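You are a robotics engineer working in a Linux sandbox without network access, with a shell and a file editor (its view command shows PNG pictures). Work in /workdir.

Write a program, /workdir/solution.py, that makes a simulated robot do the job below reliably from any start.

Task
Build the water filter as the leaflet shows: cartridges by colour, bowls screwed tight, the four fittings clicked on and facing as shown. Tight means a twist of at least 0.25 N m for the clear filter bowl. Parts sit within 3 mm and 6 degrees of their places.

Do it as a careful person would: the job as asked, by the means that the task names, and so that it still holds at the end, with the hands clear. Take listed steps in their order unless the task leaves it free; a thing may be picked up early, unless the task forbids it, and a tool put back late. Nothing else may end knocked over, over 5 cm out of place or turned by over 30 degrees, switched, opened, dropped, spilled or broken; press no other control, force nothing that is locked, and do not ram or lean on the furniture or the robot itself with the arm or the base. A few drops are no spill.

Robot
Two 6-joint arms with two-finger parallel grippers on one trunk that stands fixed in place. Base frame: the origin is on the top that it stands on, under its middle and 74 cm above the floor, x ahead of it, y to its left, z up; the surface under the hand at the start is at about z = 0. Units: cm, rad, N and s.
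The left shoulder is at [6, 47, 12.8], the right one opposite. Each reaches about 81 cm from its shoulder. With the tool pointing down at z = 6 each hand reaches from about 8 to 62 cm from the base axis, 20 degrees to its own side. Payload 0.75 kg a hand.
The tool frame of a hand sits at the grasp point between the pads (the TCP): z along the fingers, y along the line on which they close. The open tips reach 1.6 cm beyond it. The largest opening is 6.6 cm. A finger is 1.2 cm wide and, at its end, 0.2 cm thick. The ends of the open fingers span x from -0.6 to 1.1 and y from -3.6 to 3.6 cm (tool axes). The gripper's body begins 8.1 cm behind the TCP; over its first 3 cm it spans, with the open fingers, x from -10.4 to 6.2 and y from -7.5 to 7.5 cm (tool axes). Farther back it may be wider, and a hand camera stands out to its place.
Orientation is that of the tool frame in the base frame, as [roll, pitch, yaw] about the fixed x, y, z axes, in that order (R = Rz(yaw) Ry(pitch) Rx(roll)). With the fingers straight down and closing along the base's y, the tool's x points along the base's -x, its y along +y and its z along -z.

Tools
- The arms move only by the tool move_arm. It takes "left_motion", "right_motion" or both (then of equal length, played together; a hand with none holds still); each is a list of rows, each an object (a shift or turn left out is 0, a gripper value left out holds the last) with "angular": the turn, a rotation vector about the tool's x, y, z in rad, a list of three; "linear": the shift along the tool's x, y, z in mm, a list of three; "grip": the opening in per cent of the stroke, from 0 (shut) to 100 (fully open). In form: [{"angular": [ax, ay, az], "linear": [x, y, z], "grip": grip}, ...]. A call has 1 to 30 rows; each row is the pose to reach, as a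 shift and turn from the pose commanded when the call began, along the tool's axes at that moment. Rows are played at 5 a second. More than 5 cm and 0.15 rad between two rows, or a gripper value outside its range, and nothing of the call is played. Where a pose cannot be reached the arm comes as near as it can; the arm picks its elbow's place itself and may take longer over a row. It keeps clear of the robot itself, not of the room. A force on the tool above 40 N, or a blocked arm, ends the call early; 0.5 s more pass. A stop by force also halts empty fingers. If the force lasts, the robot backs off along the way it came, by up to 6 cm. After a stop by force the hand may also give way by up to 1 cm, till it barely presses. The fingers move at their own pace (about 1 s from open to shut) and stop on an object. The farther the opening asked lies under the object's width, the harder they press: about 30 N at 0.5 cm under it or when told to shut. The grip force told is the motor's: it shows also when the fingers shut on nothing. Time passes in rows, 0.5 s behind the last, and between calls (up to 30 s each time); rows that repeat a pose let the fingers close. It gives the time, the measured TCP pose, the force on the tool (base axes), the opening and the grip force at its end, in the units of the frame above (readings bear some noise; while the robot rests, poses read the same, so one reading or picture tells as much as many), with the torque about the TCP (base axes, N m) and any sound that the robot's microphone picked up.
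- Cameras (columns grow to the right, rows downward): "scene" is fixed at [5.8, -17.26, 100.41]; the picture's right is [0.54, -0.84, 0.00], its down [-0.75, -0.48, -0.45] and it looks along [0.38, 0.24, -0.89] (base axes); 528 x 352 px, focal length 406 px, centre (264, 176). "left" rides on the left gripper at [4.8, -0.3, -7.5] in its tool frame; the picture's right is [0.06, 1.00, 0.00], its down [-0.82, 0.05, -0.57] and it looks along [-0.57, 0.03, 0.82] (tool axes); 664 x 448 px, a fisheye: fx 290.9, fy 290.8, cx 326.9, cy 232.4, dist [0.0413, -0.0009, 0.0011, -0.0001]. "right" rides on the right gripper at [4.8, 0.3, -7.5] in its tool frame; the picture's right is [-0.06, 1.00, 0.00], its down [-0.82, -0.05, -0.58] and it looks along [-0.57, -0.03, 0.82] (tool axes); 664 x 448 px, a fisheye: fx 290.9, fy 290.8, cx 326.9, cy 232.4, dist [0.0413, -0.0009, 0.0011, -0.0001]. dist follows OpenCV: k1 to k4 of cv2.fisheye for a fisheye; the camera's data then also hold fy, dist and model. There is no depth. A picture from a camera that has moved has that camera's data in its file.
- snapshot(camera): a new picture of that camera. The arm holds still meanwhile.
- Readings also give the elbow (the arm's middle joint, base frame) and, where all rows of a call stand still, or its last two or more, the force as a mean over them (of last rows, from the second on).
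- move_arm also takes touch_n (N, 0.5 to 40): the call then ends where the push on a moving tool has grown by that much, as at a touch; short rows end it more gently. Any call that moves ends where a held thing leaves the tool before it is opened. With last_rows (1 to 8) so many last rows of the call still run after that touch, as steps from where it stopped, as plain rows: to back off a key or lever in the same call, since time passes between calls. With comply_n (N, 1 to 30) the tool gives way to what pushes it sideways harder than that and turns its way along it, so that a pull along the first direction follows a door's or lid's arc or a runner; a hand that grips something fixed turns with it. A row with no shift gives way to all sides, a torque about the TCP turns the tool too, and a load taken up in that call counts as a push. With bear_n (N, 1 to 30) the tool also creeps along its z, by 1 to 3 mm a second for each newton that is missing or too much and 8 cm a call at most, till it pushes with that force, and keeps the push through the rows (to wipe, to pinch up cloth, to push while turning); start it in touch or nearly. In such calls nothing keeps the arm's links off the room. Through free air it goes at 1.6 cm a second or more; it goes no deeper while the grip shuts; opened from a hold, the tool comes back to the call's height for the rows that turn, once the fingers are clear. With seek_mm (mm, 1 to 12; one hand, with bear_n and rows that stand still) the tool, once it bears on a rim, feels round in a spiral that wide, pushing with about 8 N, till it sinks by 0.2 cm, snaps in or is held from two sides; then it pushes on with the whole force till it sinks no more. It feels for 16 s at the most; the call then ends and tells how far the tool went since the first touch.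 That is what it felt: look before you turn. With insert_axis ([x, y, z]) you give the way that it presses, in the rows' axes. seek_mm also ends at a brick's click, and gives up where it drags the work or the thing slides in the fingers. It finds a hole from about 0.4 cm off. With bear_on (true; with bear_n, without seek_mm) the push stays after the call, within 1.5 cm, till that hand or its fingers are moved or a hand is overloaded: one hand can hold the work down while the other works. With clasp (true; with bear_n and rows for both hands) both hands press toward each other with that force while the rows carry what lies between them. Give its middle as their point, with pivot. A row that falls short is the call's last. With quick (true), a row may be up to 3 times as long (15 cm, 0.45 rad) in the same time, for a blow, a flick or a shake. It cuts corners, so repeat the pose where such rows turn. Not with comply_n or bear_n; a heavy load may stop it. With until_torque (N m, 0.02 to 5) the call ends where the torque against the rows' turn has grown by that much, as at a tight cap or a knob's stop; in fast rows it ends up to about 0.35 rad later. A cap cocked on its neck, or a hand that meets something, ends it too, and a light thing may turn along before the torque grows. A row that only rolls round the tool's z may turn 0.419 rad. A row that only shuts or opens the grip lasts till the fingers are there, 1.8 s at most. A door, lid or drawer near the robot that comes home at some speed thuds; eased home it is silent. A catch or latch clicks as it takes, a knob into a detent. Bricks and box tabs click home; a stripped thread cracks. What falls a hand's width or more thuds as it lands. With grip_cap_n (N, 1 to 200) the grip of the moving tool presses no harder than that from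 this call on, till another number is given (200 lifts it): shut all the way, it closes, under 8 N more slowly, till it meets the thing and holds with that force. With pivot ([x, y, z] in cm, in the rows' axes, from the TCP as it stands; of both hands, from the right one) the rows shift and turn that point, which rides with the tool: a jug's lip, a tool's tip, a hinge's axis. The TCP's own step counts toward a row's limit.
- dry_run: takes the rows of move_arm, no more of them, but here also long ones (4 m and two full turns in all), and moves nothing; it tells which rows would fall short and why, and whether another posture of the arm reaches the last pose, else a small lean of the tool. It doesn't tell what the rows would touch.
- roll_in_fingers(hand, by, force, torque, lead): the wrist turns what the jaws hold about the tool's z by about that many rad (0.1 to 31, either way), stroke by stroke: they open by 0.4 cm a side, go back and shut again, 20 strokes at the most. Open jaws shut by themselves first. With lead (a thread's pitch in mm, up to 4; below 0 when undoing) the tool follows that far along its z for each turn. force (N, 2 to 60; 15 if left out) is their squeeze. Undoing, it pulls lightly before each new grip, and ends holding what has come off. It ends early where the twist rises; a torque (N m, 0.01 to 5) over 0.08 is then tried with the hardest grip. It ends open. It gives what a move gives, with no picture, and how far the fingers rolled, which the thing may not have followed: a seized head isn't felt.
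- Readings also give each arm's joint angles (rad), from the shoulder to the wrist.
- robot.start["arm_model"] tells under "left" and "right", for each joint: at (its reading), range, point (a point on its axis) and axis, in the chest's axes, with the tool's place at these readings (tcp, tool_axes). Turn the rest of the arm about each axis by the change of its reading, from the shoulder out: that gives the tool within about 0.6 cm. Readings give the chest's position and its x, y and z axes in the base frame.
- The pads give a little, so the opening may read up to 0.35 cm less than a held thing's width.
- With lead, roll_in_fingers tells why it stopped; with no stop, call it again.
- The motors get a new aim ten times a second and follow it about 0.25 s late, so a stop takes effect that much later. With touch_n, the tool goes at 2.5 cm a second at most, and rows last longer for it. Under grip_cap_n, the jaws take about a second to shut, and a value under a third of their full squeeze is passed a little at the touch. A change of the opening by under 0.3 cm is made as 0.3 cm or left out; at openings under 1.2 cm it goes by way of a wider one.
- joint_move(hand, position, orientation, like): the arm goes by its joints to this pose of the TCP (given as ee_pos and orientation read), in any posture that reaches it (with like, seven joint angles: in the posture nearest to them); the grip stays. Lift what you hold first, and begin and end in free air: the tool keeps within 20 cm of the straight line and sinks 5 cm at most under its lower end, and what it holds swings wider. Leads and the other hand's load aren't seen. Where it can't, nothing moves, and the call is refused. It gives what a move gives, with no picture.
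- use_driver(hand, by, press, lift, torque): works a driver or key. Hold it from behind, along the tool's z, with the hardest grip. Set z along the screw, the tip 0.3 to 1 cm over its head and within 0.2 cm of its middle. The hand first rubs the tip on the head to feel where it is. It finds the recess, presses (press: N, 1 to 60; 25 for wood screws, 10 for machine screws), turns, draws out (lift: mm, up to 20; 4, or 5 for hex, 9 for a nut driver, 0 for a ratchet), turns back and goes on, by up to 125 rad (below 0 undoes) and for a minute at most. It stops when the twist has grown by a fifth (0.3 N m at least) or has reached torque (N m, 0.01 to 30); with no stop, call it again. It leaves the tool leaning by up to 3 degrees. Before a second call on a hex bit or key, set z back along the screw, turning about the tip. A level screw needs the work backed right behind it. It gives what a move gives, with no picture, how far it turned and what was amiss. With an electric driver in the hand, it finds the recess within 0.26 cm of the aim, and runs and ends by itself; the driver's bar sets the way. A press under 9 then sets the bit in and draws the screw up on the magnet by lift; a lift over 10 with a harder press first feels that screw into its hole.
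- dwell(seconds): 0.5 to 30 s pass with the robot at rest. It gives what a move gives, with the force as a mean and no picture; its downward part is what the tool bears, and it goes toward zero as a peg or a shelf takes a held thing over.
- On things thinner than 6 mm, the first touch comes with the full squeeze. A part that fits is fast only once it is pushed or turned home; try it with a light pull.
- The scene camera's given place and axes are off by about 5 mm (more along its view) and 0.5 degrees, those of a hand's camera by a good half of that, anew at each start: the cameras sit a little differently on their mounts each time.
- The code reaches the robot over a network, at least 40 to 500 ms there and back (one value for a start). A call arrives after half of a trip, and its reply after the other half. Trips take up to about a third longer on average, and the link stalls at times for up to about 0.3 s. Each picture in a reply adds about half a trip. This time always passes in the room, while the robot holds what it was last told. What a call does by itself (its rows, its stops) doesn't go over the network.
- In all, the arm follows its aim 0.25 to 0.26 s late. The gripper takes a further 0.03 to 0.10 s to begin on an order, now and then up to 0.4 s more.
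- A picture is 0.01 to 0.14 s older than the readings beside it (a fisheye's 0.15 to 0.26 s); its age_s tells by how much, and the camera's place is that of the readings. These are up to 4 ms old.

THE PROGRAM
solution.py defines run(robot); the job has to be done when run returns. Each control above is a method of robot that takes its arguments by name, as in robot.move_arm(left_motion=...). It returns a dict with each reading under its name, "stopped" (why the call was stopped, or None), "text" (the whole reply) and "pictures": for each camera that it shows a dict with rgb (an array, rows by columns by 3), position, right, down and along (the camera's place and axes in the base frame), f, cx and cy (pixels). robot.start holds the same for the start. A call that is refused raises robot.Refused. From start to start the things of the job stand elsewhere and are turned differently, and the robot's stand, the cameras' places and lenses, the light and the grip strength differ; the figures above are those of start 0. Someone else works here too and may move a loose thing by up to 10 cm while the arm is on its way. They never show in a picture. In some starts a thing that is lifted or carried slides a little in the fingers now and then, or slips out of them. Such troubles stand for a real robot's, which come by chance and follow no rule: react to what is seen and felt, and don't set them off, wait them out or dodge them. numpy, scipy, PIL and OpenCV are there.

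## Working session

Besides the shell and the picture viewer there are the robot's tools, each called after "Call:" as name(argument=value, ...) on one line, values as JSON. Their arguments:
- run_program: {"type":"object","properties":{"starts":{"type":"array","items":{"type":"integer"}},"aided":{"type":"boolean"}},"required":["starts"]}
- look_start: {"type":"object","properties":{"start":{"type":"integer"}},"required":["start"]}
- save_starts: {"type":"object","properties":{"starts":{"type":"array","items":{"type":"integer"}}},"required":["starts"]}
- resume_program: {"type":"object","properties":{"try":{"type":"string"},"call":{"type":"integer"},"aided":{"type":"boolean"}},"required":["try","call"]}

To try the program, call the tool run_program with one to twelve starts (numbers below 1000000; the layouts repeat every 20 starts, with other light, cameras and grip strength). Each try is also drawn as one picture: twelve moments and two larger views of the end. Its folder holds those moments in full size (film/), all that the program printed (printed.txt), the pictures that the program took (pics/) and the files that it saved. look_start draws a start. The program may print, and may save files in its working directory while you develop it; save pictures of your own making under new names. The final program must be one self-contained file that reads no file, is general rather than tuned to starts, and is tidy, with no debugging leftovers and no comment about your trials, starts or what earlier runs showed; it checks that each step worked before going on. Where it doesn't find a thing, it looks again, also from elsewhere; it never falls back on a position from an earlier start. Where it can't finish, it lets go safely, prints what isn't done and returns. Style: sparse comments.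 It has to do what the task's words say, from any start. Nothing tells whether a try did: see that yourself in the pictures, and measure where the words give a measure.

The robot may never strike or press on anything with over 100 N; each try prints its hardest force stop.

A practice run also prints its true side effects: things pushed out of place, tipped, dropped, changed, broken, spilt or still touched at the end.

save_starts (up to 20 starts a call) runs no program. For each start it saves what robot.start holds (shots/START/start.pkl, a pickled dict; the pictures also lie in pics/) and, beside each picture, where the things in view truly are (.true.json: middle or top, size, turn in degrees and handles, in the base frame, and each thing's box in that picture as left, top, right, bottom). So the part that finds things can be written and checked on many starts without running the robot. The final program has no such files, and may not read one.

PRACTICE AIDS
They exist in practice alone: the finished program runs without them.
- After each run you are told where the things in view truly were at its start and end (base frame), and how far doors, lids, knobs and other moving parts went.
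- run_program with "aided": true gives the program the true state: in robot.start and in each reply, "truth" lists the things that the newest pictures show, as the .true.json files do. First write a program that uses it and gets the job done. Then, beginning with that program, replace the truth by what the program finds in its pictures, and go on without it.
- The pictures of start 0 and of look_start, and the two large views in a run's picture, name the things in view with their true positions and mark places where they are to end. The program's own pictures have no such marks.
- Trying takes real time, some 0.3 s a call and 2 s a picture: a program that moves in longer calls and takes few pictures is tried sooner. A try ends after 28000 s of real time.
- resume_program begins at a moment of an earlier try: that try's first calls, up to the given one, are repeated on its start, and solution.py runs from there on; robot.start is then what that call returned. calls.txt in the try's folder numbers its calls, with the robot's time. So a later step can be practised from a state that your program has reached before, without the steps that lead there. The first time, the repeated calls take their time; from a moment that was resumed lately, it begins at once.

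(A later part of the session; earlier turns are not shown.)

View /workdir/v/a.png

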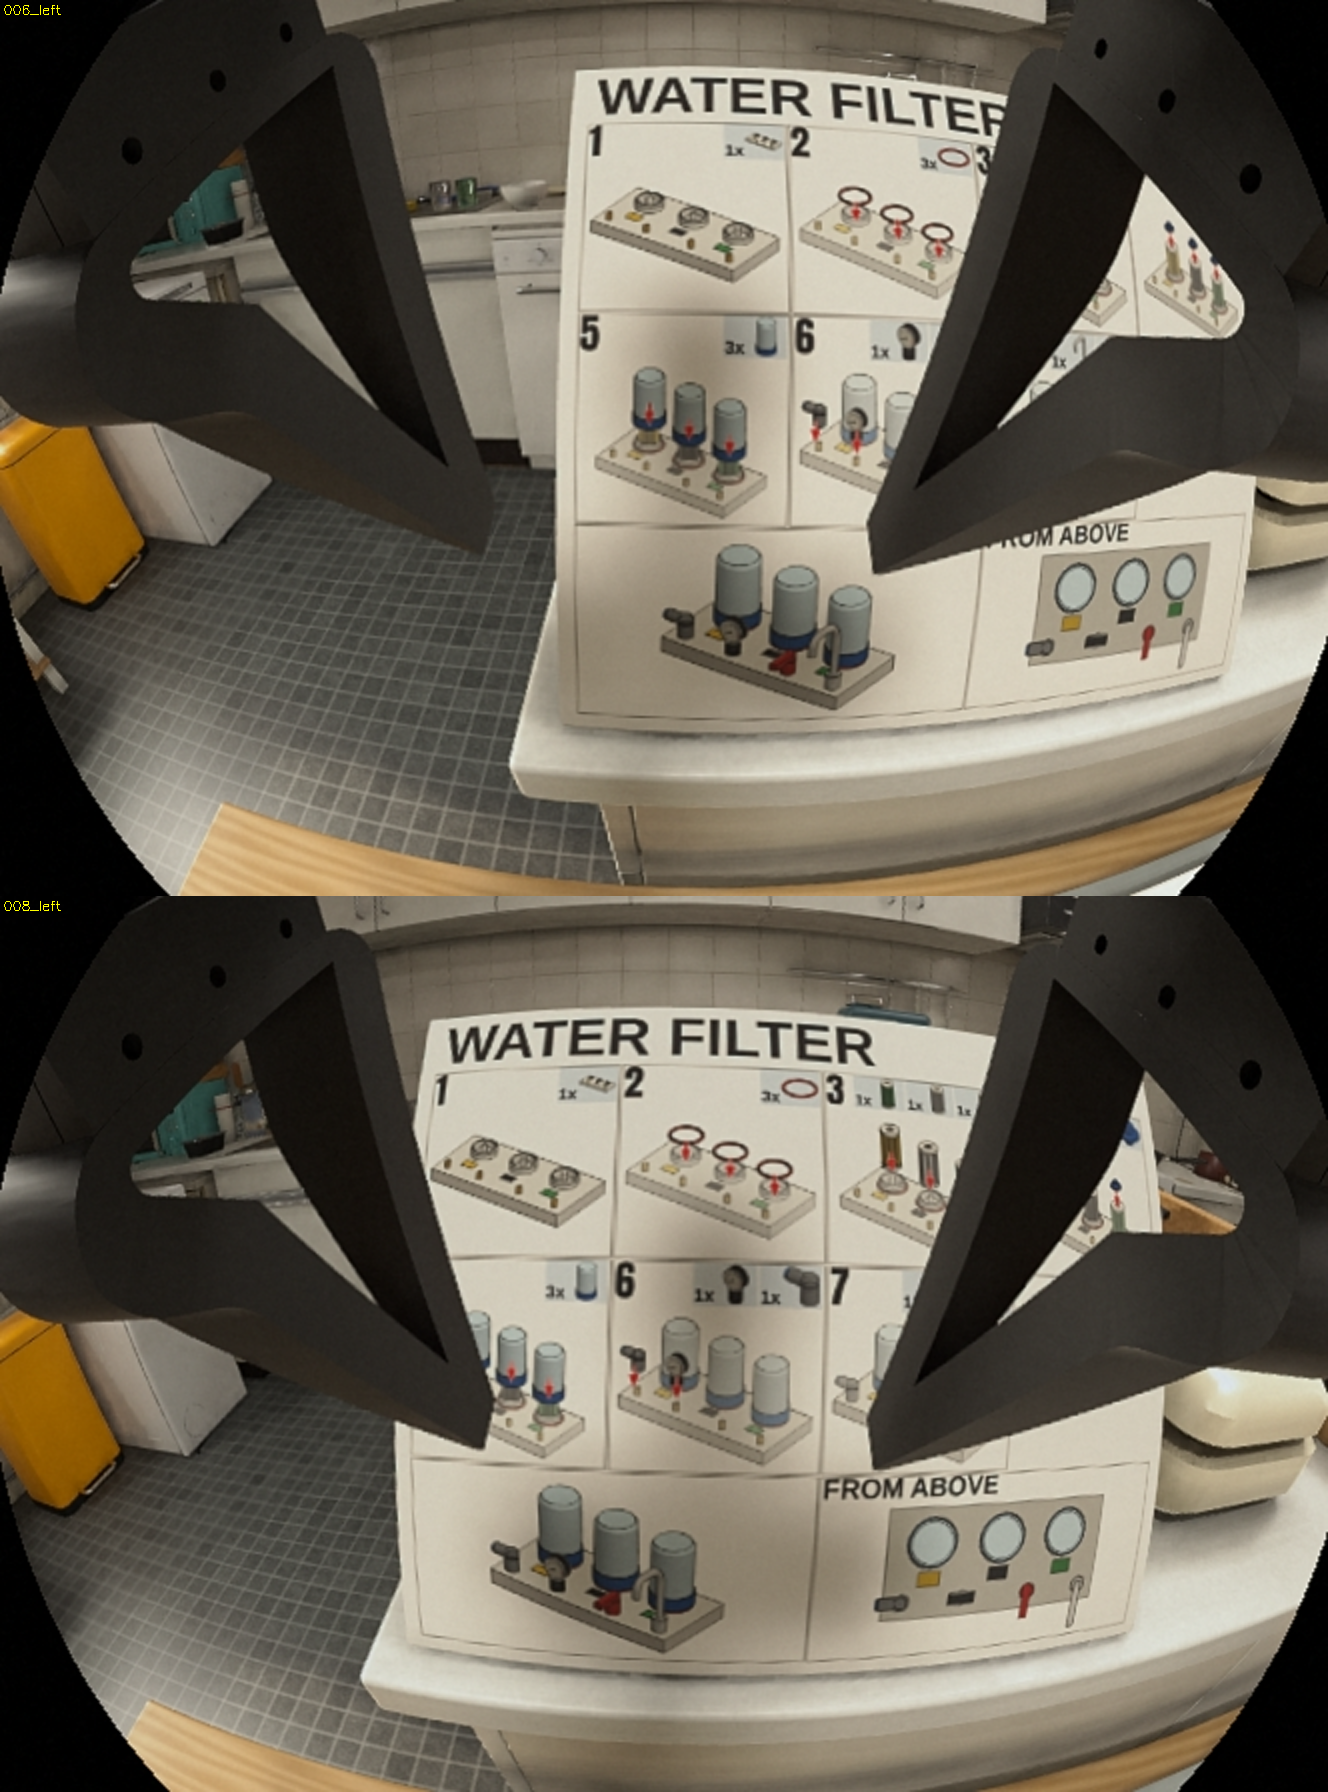

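View /workdir/v/b.png

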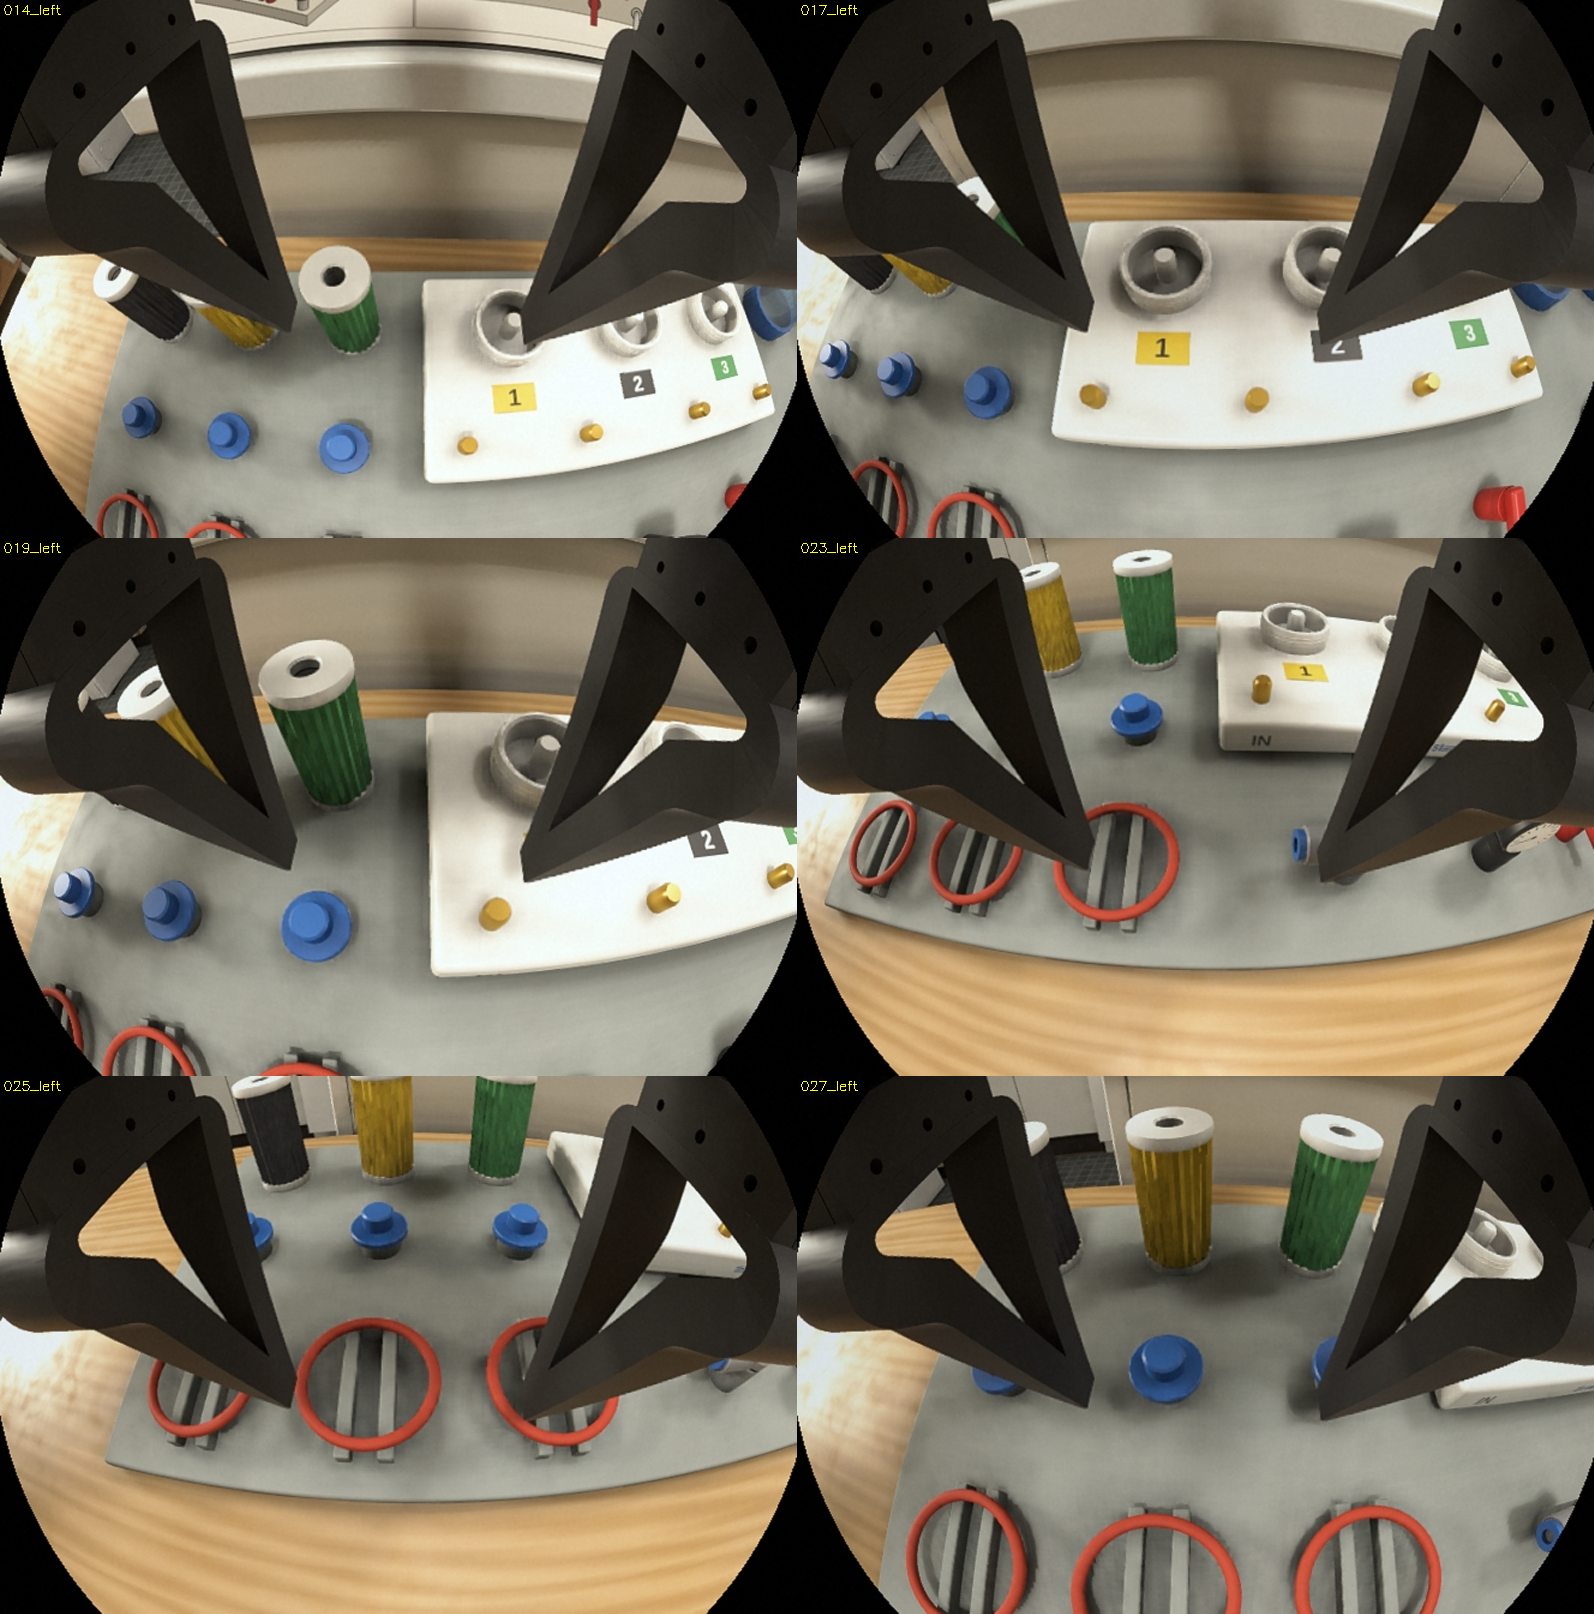

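View /workdir/v/c.png

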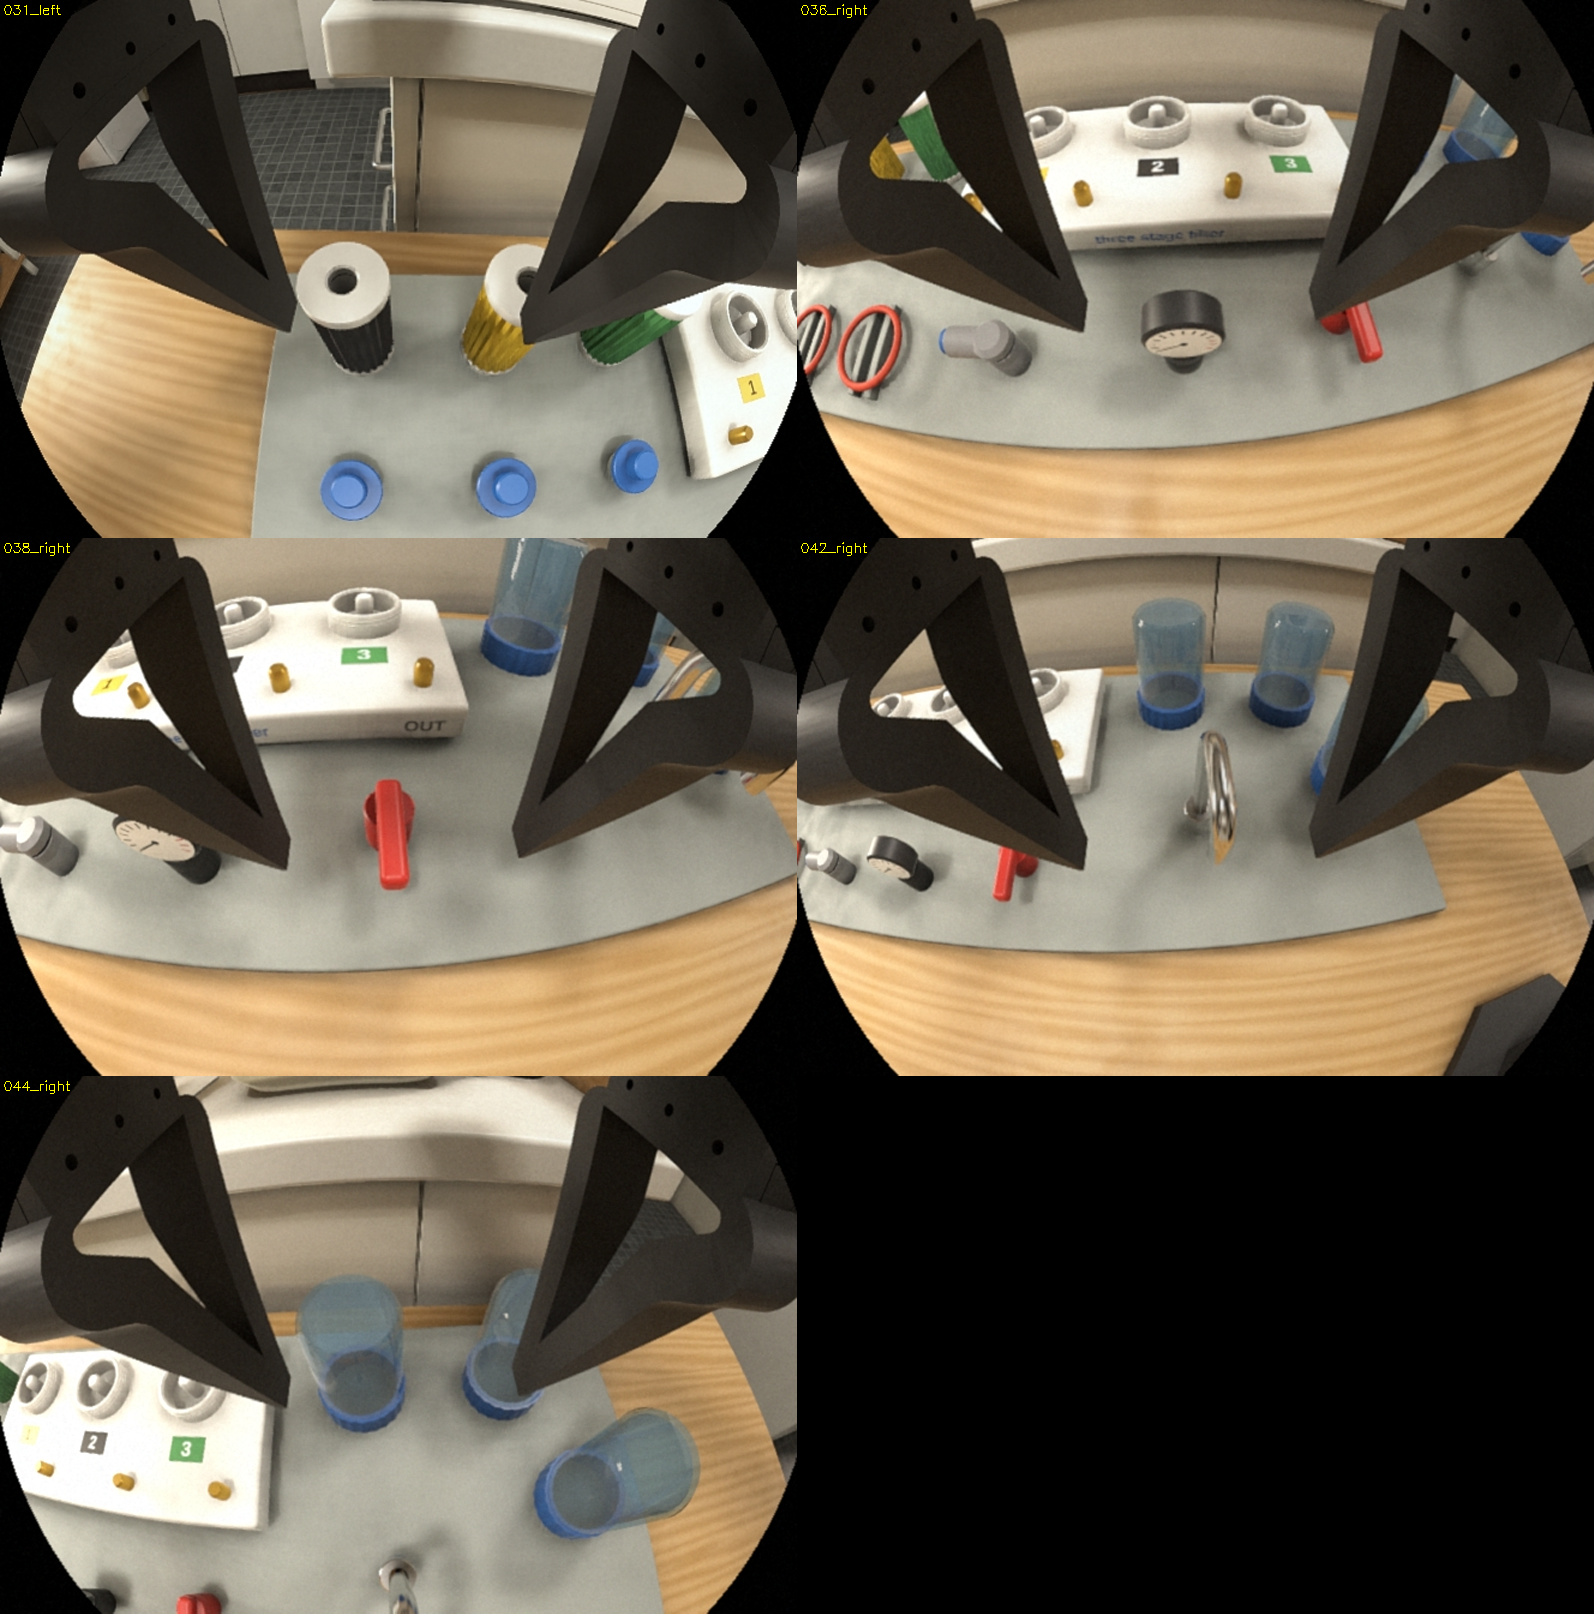

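View /workdir/runs/003_start0/film.png

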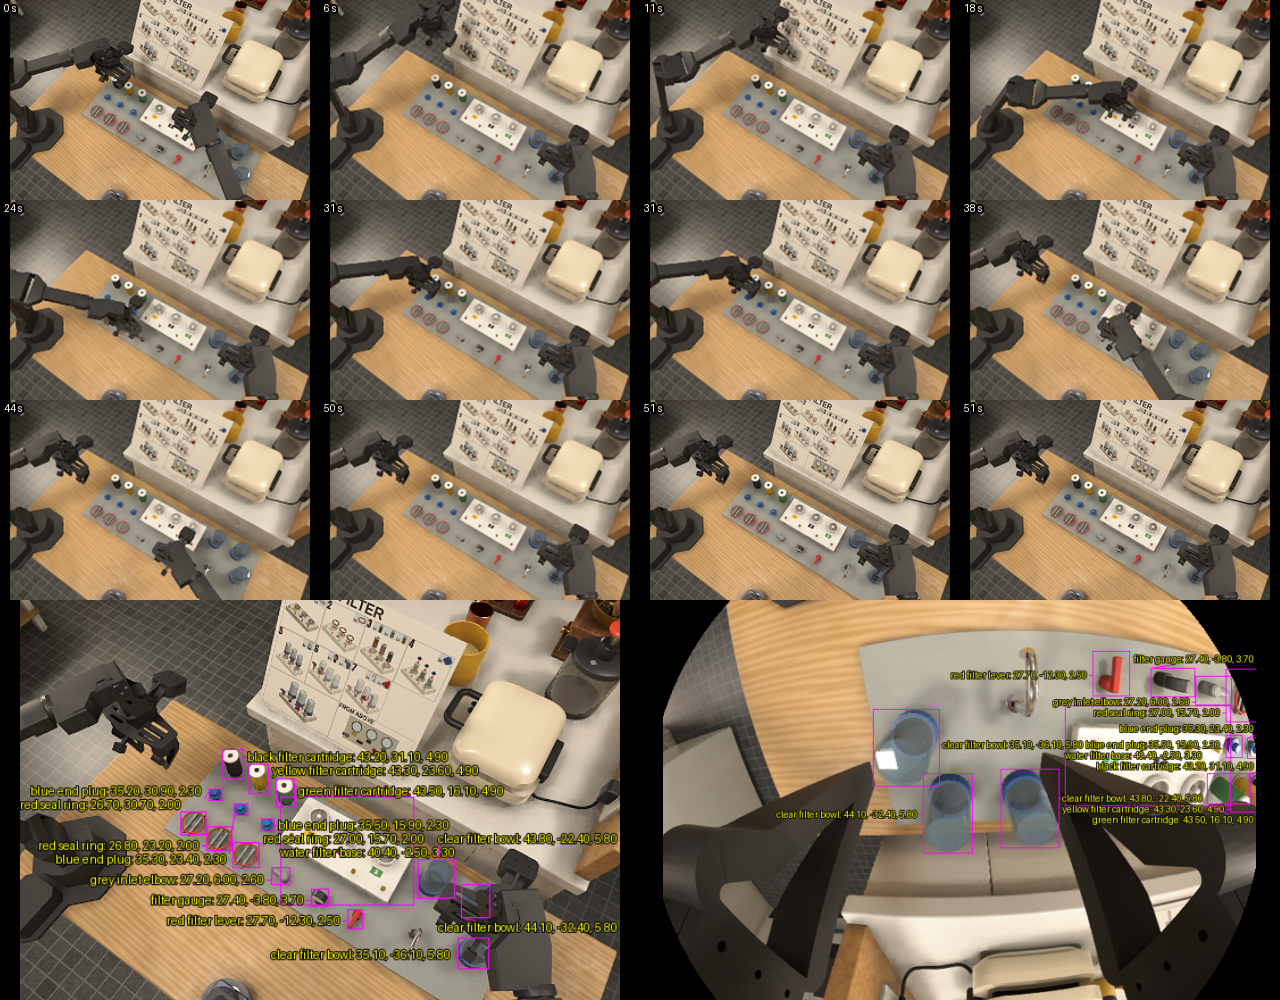

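```bash
cd /workdir; ls runs/003_start0/film; python3 - <<'E'
import pickle
L=pickle.load(open('runs/003_start0/log.pkl','rb'))
for tag,r in L:
    if tag=='spout':
        for t in r['truth']: print(t)
        print({k:v for k,v in r['pictures']['right'].items() if k!='rgb'})
for tag,r in L[3:8]:
    print(tag, r['text'][:300] if tag!='move' else r['text'])
E
```

```text
00_0s.png
01_6s.png
02_11s.png
03_18s.png
04_24s.png
05_31s.png
06_31s.png
07_38s.png
08_44s.png
09_50s.png
10_51s.png
11_51s.png
{'name': 'water filter base', 'centre': [40.4, -2.5, 3.3], 'size': [27.6, 12.8, 4.5], 'yaw': -89.0, 'tilt': 0, 'foot_top_z': [1.0, 5.5]}
{'name': 'red seal ring', 'centre': [26.7, 30.7, 2.0], 'size': [5.7, 5.7, 0.4], 'yaw': -89.0, 'tilt': 0, 'foot_top_z': [1.8, 2.2]}
{'name': 'yellow filter cartridge', 'centre': [43.3, 23.6, 4.9], 'size': [3.7, 3.7, 7.8], 'yaw': -89.0, 'tilt': 0, 'foot_top_z': [1.0, 8.8]}
{'name': 'blue end plug', 'centre': [35.2, 30.9, 2.3], 'size': [3.0, 3.0, 2.4], 'yaw': -89.0, 'tilt': 0, 'foot_top_z': [1.1, 3.5]}
{'name': 'red seal ring', 'centre': [26.8, 23.2, 2.0], 'size': [5.7, 5.7, 0.4], 'yaw': -89.0, 'tilt': 0, 'foot_top_z': [1.8, 2.2]}
{'name': 'black filter cartridge', 'centre': [43.2, 31.1, 4.9], 'size': [3.7, 3.7, 7.8], 'yaw': -89.0, 'tilt': 0, 'foot_top_z': [1.0, 8.8]}
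{'name': 'blue end plug', 'centre': [35.3, 23.4, 2.3], 'size': [3.0, 3.0, 2.4], 'yaw': -89.0, 'tilt': 0, 'foot_top_z': [1.1, 3.5]}
{'name': 'red seal ring', 'centre': [27.0, 15.7, 2.0], 'size': [5.7, 5.7, 0.4], 'yaw': -89.0, 'tilt': 0, 'foot_top_z': [1.8, 2.2]}
{'name': 'green filter cartridge', 'centre': [43.5, 16.1, 4.9], 'size': [3.7, 3.7, 7.8], 'yaw': -89.0, 'tilt': 0, 'foot_top_z': [1.0, 8.8]}
{'name': 'blue end plug', 'centre': [35.5, 15.9, 2.3], 'size': [3.0, 3.0, 2.4], 'yaw': -89.0, 'tilt': 0, 'foot_top_z': [1.1, 3.5]}
{'name': 'clear filter bowl', 'centre': [43.8, -22.4, 5.8], 'size': [5.8, 5.8, 9.6], 'yaw': -89.0, 'tilt': 0, 'foot_top_z': [1.0, 10.6]}
{'name': 'clear filter bowl', 'centre': [44.1, -32.4, 5.8], 'size': [5.8, 5.8, 9.6], 'yaw': -89.0, 'tilt': 0, 'foot_top_z': [1.0, 10.6]}
{'name': 'clear filter bowl', 'centre': [35.1, -36.1, 5.8], 'size': [5.8, 5.8, 9.6], 'yaw': -89.0, 'tilt': 0, 'foot_top_z': [1.0, 10.6]}
{'name': 'grey inlet elbow', 'centre': [27.2, 6.0, 2.6], 'size': [3.6, 2.0, 3.2], 'yaw': -89.0, 'tilt': 0, 'foot_top_z': [1.0, 4.2]}
{'name': 'filter gauge', 'centre': [27.4, -3.8, 3.7], 'size': [3.4, 2.0, 5.4], 'yaw': -89.0, 'tilt': 0, 'foot_top_z': [1.0, 6.4]}
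{'name': 'red filter lever', 'centre': [27.7, -12.3, 2.5], 'size': [2.0, 4.4, 3.0], 'yaw': -89.0, 'tilt': 0, 'foot_top_z': [1.0, 4.0]}
{'position': array([ 19.42, -22.6 ,  22.28]), 'right': array([ 0.0565,  0.9984, -0.0042]), 'down': array([ 0.8201, -0.0441,  0.5706]), 'along': array([ 0.5695, -0.0357, -0.8212]), 'f': 290.9, 'cx': 326.9, 'cy': 232.4, 'fy': 290.8, 'dist': array([ 0.0413, -0.0009,  0.0011, -0.0001]), 'model': 'fisheye', 'age_s': 0.233}
move clock: 6.0
left_ee_pos: [48.31, 24.74, 34.59]
left_orientation: [3.124, 0.462, 3.138]
left_wrist_force: [0.3, -1.1, -3.5]
left_torque: [0.07, 0.3, 0.06]
left_opening: 6.6
left_gripper_force: 0.1
left_joint angles: [0.593, 0.236, 0.0, 0.929, -0.265, 1.595, 0.536]
left_elbow: [16.59, 39.82, 40.62]
right_ee_pos: [30.13, -30.1, 24.79]
right_orientation: [3.138, -0.007, -3.14]
right_wrist_force: [6.6, 6.2, 2.6]
right_torque: [-0.03, -0.13, -0.04]
right_opening: 6.6
right_gripper_force: 0.0
right_joint angles: [0.606, -0.209, 0.0, 1.735, 0.007, 1.621, 0.604]
right_elbow: [5.71, -47.21, 43.4]
left joints allow a turn about the tool's z of: [3.491, -2.443]
chest position: [0.0, -0.01, 12.82]
chest axes: [[1.0, 0.0, 0.0], [0.0, 1.0, 0.0], [0.0, 0.0, 1.0]]
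leaf1 taken
move clock: 8.3
left_ee_pos: [49.07, 17.51, 36.1]
left_orientation: [-3.136, 0.501, -3.14]
left_wrist_force: [-8.9, 8.6, -8.0]
left_torque: [-0.18, -0.19, -0.05]
left_opening: 6.6
left_gripper_force: 0.1
left_joint angles: [0.721, 0.56, 0.0, 0.342, -0.332, 1.831, 0.569]
left_elbow: [21.82, 33.09, 35.0]
left hand out of reach, approached as far as the arm can: row 4 (row 4: the arm is stretched; short by 2.9 cm and 0.0 rad)
right_ee_pos: [30.1, -30.12, 24.78]
right_orientation: [3.138, -0.007, -3.14]
right_wrist_force: [5.5, 4.5, 1.9]
right_torque: [0.02, -0.08, -0.03]
right_opening: 6.6
right_gripper_force: 0.1
right_joint angles: [0.606, -0.211, 0.0, 1.737, 0.007, 1.621, 0.604]
right_elbow: [5.6, -47.31, 43.41]
left joints allow a turn about the tool's z of: [3.491, -2.443]
chest position: [0.0, -0.01, 12.82]
chest axes: [[1.0, 0.0, 0.0], [0.0, 1.0, 0.0], [0.0, 0.0, 1.0]]
leaf2 taken
move clock: 10.6
left_ee_pos: [52.36, 23.18, 26.61]
left_orientation: [3.123, 0.377, 3.136]
left_wrist_force: [15.1, -9.4, 6.9]
left_torque: [0.17, 0.21, 0.09]
left_opening: 6.6
left_gripper_force: 0.2
left_joint angles: [0.555, 0.38, 0.0, 0.965, -0.209, 1.484, 0.538]
left_elbow: [20.2, 38.19, 38.51]
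right_ee_pos: [30.08, -30.15, 24.78]
right_orientation: [3.138, -0.008, -3.141]
right_wrist_force: [4.8, 4.7, 1.0]
right_torque: [-0.03, -0.11, -0.03]
right_opening: 6.6
right_gripper_force: 0.1
right_joint angles: [0.606, -0.211, 0.0, 1.737, 0.007, 1.621, 0.604]
right_elbow: [5.6, -47.31, 43.41]
left joints allow a turn about the tool's z of: [3.491, -2.443]
chest position: [0.0, -0.01, 12.82]
chest axes: [[1.0, 0.0, 0.0], [0.0, 1.0, 0.0], [0.0, 0.0, 1.0]]
```

```bash
cd /workdir; cat > dev/kin0.py <<'E'
import numpy as np, pickle, time
from scipy.spatial.transform import Rotation as Rot
DOWN=np.diag([-1.,1,-1])
def rot(w): return Rot.from_rotvec(w).as_matrix()
def rvec(R): return Rot.from_matrix(R).as_rotvec()
def rz(a): return rot([0,0,a])
def ry(a): return rot([0,a,0])
def rx(a): return rot([a,0,0])
J6=[0,1,3,4,5,6]
class Kin:
    def __init__(s,start,name):
        m=start['arm_model'][name]
        C=np.array(start['chest axes'],float).T; c=np.array(start['chest position'],float)
        s.at=np.array(m['at'])[J6]; s.lim=np.array(m['range'])[J6]
        s.pt=np.array(m['point'])[J6]@C.T+c; s.ax=np.array(m['axis'])[J6]@C.T
        s.ax/=np.linalg.norm(s.ax,axis=1)[:,None]
        s.p0=C@m['tcp']+c; s.R0=Rot.from_matrix(C@np.array(m['tool_axes']).T).as_matrix()
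    def fk(s,q,jac=False):
        R=np.eye(3); t=np.zeros(3); P=[];A=[]
        for a,p,d in zip(s.ax,s.pt,q-s.at):
            P.append(R@p+t); A.append(R@a)
            Q=rot(a*d); t=R@(p-Q@p)+t; R=R@Q
        p=R@s.p0+t
        if jac:
            A=np.array(A); return p,R@s.R0,np.vstack([np.cross(A,p-np.array(P)).T,A.T])
        return p,R@s.R0
    def ik(s,p,R,q):
        q=np.array(q,float)
        for _ in range(60):
            p1,R1,J=s.fk(q,True)
            e=np.r_[p-p1,20*rvec(R@R1.T)]; J=J*np.array([1,1,1,20,20,20])[:,None]
            if np.linalg.norm(e)<1e-3: break
            dq=np.linalg.solve(J.T@J+0.3*np.eye(6),J.T@e)
            q=np.clip(q+dq*min(1,0.4/np.abs(dq).max()),s.lim[:,0],s.lim[:,1])
        return q,np.linalg.norm(e)
LOG=[]
class Arm:
    def __init__(s,robot,name):
        s.robot=robot; s.name=name; s.k=Kin(robot.start,name); s.take(robot.start); s.cp=s.p.copy(); s.cR=s.R.copy(); s.grip=100
    def take(s,r):
        n=s.name; s.r=r
        s.p=np.array(r[n+'_ee_pos'],float); s.R=Rot.from_euler('xyz',r[n+'_orientation']).as_matrix(); s.q=np.array(r[n+'_joint angles'])[J6]
    def go(s,p=None,R=None,grip=None,step=3.,hold=0,tag='move',**kw):
        p=s.cp if p is None else np.array(p,float); R=s.cR if R is None else R
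        q,e=s.k.ik(p,R,s.q)
        if e>0.05 or q[2]<0.35: print('skip',p,e,q.round(2)); return None
        d=s.cR.T@(p-s.cp); w=rvec(s.cR.T@R)
        n=int(max(1,np.ceil(np.linalg.norm(d)/step),np.ceil(np.linalg.norm(w)/0.14)))
        if grip is not None: s.grip=grip
        n=min(n,30-hold)
        rows=[dict(linear=list(d*10*k/n),angular=list(w*k/n),grip=s.grip) for k in list(range(1,n+1))+[n]*hold]
        r=s.robot.move_arm(**{s.name+'_motion':rows},**kw)
        s.cp=p.copy(); s.cR=R.copy(); s.take(r)
        if r['stopped'] or 'reach' in r['text']: print(s.name,p,r['text'])
        LOG.append((tag,s.name,r,p,R,n,hold))
        return r
    def snap(s,tag='',cam=None):
        r=s.robot.snapshot(camera=cam or s.name); LOG.append(('snap',tag,r,s.r))
        return r
def tool(yaw=0,tilt=0): return rz(np.radians(yaw))@ry(-np.radians(tilt))@DOWN
E
cat dev/kin0.py > solution.py; cat >> solution.py <<'E'
def run(robot):
    L=Arm(robot,'left'); Rr=Arm(robot,'right')
    rng=np.random.default_rng(0)
    Rr.go([28,-32,25],DOWN)
    def view(A,p,yaw=0,tilt=0,tag='base',safe=17,grip=None):
        if np.linalg.norm(A.cp[:2]-p[:2])>3 and min(A.cp[2],p[2])<safe:
            if A.cp[2]<safe: A.go([*A.cp[:2],safe])
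            if A.go([*p[:2],max(safe,p[2])],tool(yaw,tilt),grip=grip) is None: return
        if A.go(p,tool(yaw,tilt),hold=2,grip=grip) is not None: A.snap(tag)
    for p,y,t in [([38,4,20],0,0),([42,8,14],0,0),([42,6,10],0,0),([36,2,12],0,0),([33,0,10],0,10),([40,4,12],-50,0),([40,0,12],-55,20),([42,-8,10],-58,40),([36,6,9],-60,40),([40,6,14],-100,0),([38,4,14],50,0),([38,8,10],-90,20),([34,4,8],0,25)]:
        view(L,p,y,t,safe=15)
    for p,y,t,tag in [([33,16,5.5],0,35,'plug'),([35,16,6],0,0,'plug'),([25,16,5],0,35,'ring'),([27,16,5],-90,30,'ring'),([27,16,6],-90,0,'ring'),([43,16,13],0,0,'cart'),([39,16,11],0,35,'cart'),([25,6,6],0,35,'elbow'),([27,6,7],0,0,'elbow'),([27,8,7],-90,30,'elbow'),([27,-1,9],-80,30,'gauge')]:
        view(L,p,y,t,tag,safe=14)
    L.go([*L.cp[:2],18]); L.go([34,22,22],tool(0,0))
    for g in [75,50,25,0,100]:
        L.go(grip=g,hold=5); L.snap('finger')
    # controller
    for c,y,t in [([40,8,14],0,0),([42,-8,14],-58,40),([26,26,14],0,0)]:
        L.go(c,tool(y,t))
        for k in range(25):
            s=[0.15,0.4,1.0][k%3]
            L.go(L.cp+rng.normal(size=3)*s+0.2*(c-L.cp),rot(rng.normal(size=3)*0.02*s)@L.cR,hold=2,tag='id')
        for k in range(3): L.go(hold=10,tag='id')
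    L.go([28,32,25],DOWN)
    for p,y,t in [([38,-6,20],0,0),([42,-11,12],0,0),([36,-4,12],0,0),([33,-8,10],0,10),([40,-6,12],50,0),([40,-2,12],55,20),([42,5,12],58,40)]:
        view(Rr,p,y,t,safe=16)
    for p,y,t,tag in [([25,-4,8.5],0,35,'gauge'),([27,-4,9],0,0,'gauge'),([25,-12,6],0,35,'lever'),([27,-12,6.5],0,0,'lever'),([27,-10,7],-80,30,'lever'),([26,-22,14],0,0,'spout'),([21,-22,12],0,35,'spout'),([27,-19,13],-80,30,'spout'),([27,-24,14],80,20,'spout'),([43,-22,14],0,0,'bowl'),([38,-22,14],0,30,'bowl')]:
        view(Rr,p,y,t,tag,safe=16)
    Rr.go([*Rr.cp[:2],22]); Rr.go([30,-12,22],tool(0,0))
    # look at the other gripper
    L.go([30,12,26],tool(-90,50)); L.snap('other')
    Rr.go(R=tool(90,0)); L.snap('other')
    Rr.go(R=tool(0,0),grip=30,hold=4); L.go([30,10,30],tool(-90,55)); L.snap('other')
    pickle.dump((robot.start,LOG),open('log.pkl','wb'))
E
```

```text
(no output)
```

Call:
run_program(starts=[0])

```text
start 0: the program ran to its end; ended at 406 s after 252 calls; force stops 0; side effects: none; picture: runs/004_start0/film.png
truly, at the start (base frame, cm): water filter base middle [40.4, -2.5, 3.3], turned -89.0 degrees; red seal ring middle [26.7, 30.7, 2.0], turned -89.0 degrees; yellow filter cartridge middle [43.3, 23.6, 4.9], turned -89.0 degrees; blue end plug middle [35.2, 30.9, 2.3], turned -89.0 degrees; red seal ring middle [26.8, 23.2, 2.0], turned -89.0 degrees; black filter cartridge middle [43.2, 31.1, 4.9], turned -89.0 degrees; blue end plug middle [35.3, 23.4, 2.3], turned -89.0 degrees; red seal ring middle [27.0, 15.7, 2.0], turned -89.0 degrees; green filter cartridge middle [43.5, 16.1, 4.9], turned -89.0 degrees; blue end plug middle [35.5, 15.9, 2.3], turned -89.0 degrees; clear filter bowl middle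 [43.8, -22.4, 5.8], turned -89.0 degrees; clear filter bowl middle [44.1, -32.4, 5.8], turned -89.0 degrees; clear filter bowl middle [35.1, -36.1, 5.8], turned -89.0 degrees; grey inlet elbow middle [27.2, 6.0, 2.6], turned -89.0 degrees; filter gauge middle [27.4, -3.8, 3.7], turned -89.0 degrees; red filter lever middle [27.7, -12.3, 2.5], turned -89.0 degrees
truly, at the end (base frame, cm): water filter base middle [40.4, -2.5, 3.3], turned -89.0 degrees; red seal ring middle [26.7, 30.7, 2.0], turned -89.0 degrees; yellow filter cartridge middle [43.3, 23.6, 4.9], turned -89.0 degrees; blue end plug middle [35.2, 30.9, 2.3], turned -89.0 degrees; red seal ring middle [26.8, 23.2, 2.0], turned -89.0 degrees; black filter cartridge middle [43.2, 31.1, 4.9], turned -89.0 degrees; blue end plug middle [35.3, 23.4, 2.3], turned -89.0 degrees; red seal ring middle [27.0, 15.7, 2.0], turned -89.0 degrees; green filter cartridge middle [43.5, 16.1, 4.9], turned -89.0 degrees; blue end plug middle [35.5, 15.9, 2.3], turned -89.0 degrees; clear filter bowl middle [43.8, -22.4, 5.8], turned -89.0 degrees; clear filter bowl middle [44.1, -32.4, 5.8], turned -89.0 degrees; clear filter bowl middle [35.1, -36.1, 5.8], turned -89.0 degrees; grey inlet elbow middle [27.2, 6.0, 2.6], turned -89.0 degrees; filter gauge middle [27.4, -3.8, 3.7], turned -89.0 degrees; red filter lever middle [27.7, -12.3, 2.5], turned -89.0 degrees
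```

```bash
cd /workdir; ls runs; cat runs/*/printed.txt | tail -5 | cut -c1-200
```

```text
002_start1
003_start0
004_start0
snap spout dt 0.9
right cmd [ 38. -24.  16.] err [-0.27 -0.29  0.32] [ 0.6 -0.2  0.2] F [-7.9, -5.1, -4.1] stop None pics [] clock 48.0 dt 1.3
snap bowl dt 0.9
right cmd [ 30. -30.  25.] err [ 0.27  0.09 -0.11] [0.4 0.2 0.1] F [7.6, 6.3, 1.9] stop None pics [] clock 50.4 dt 1.2
snap scene dt 0.8
```

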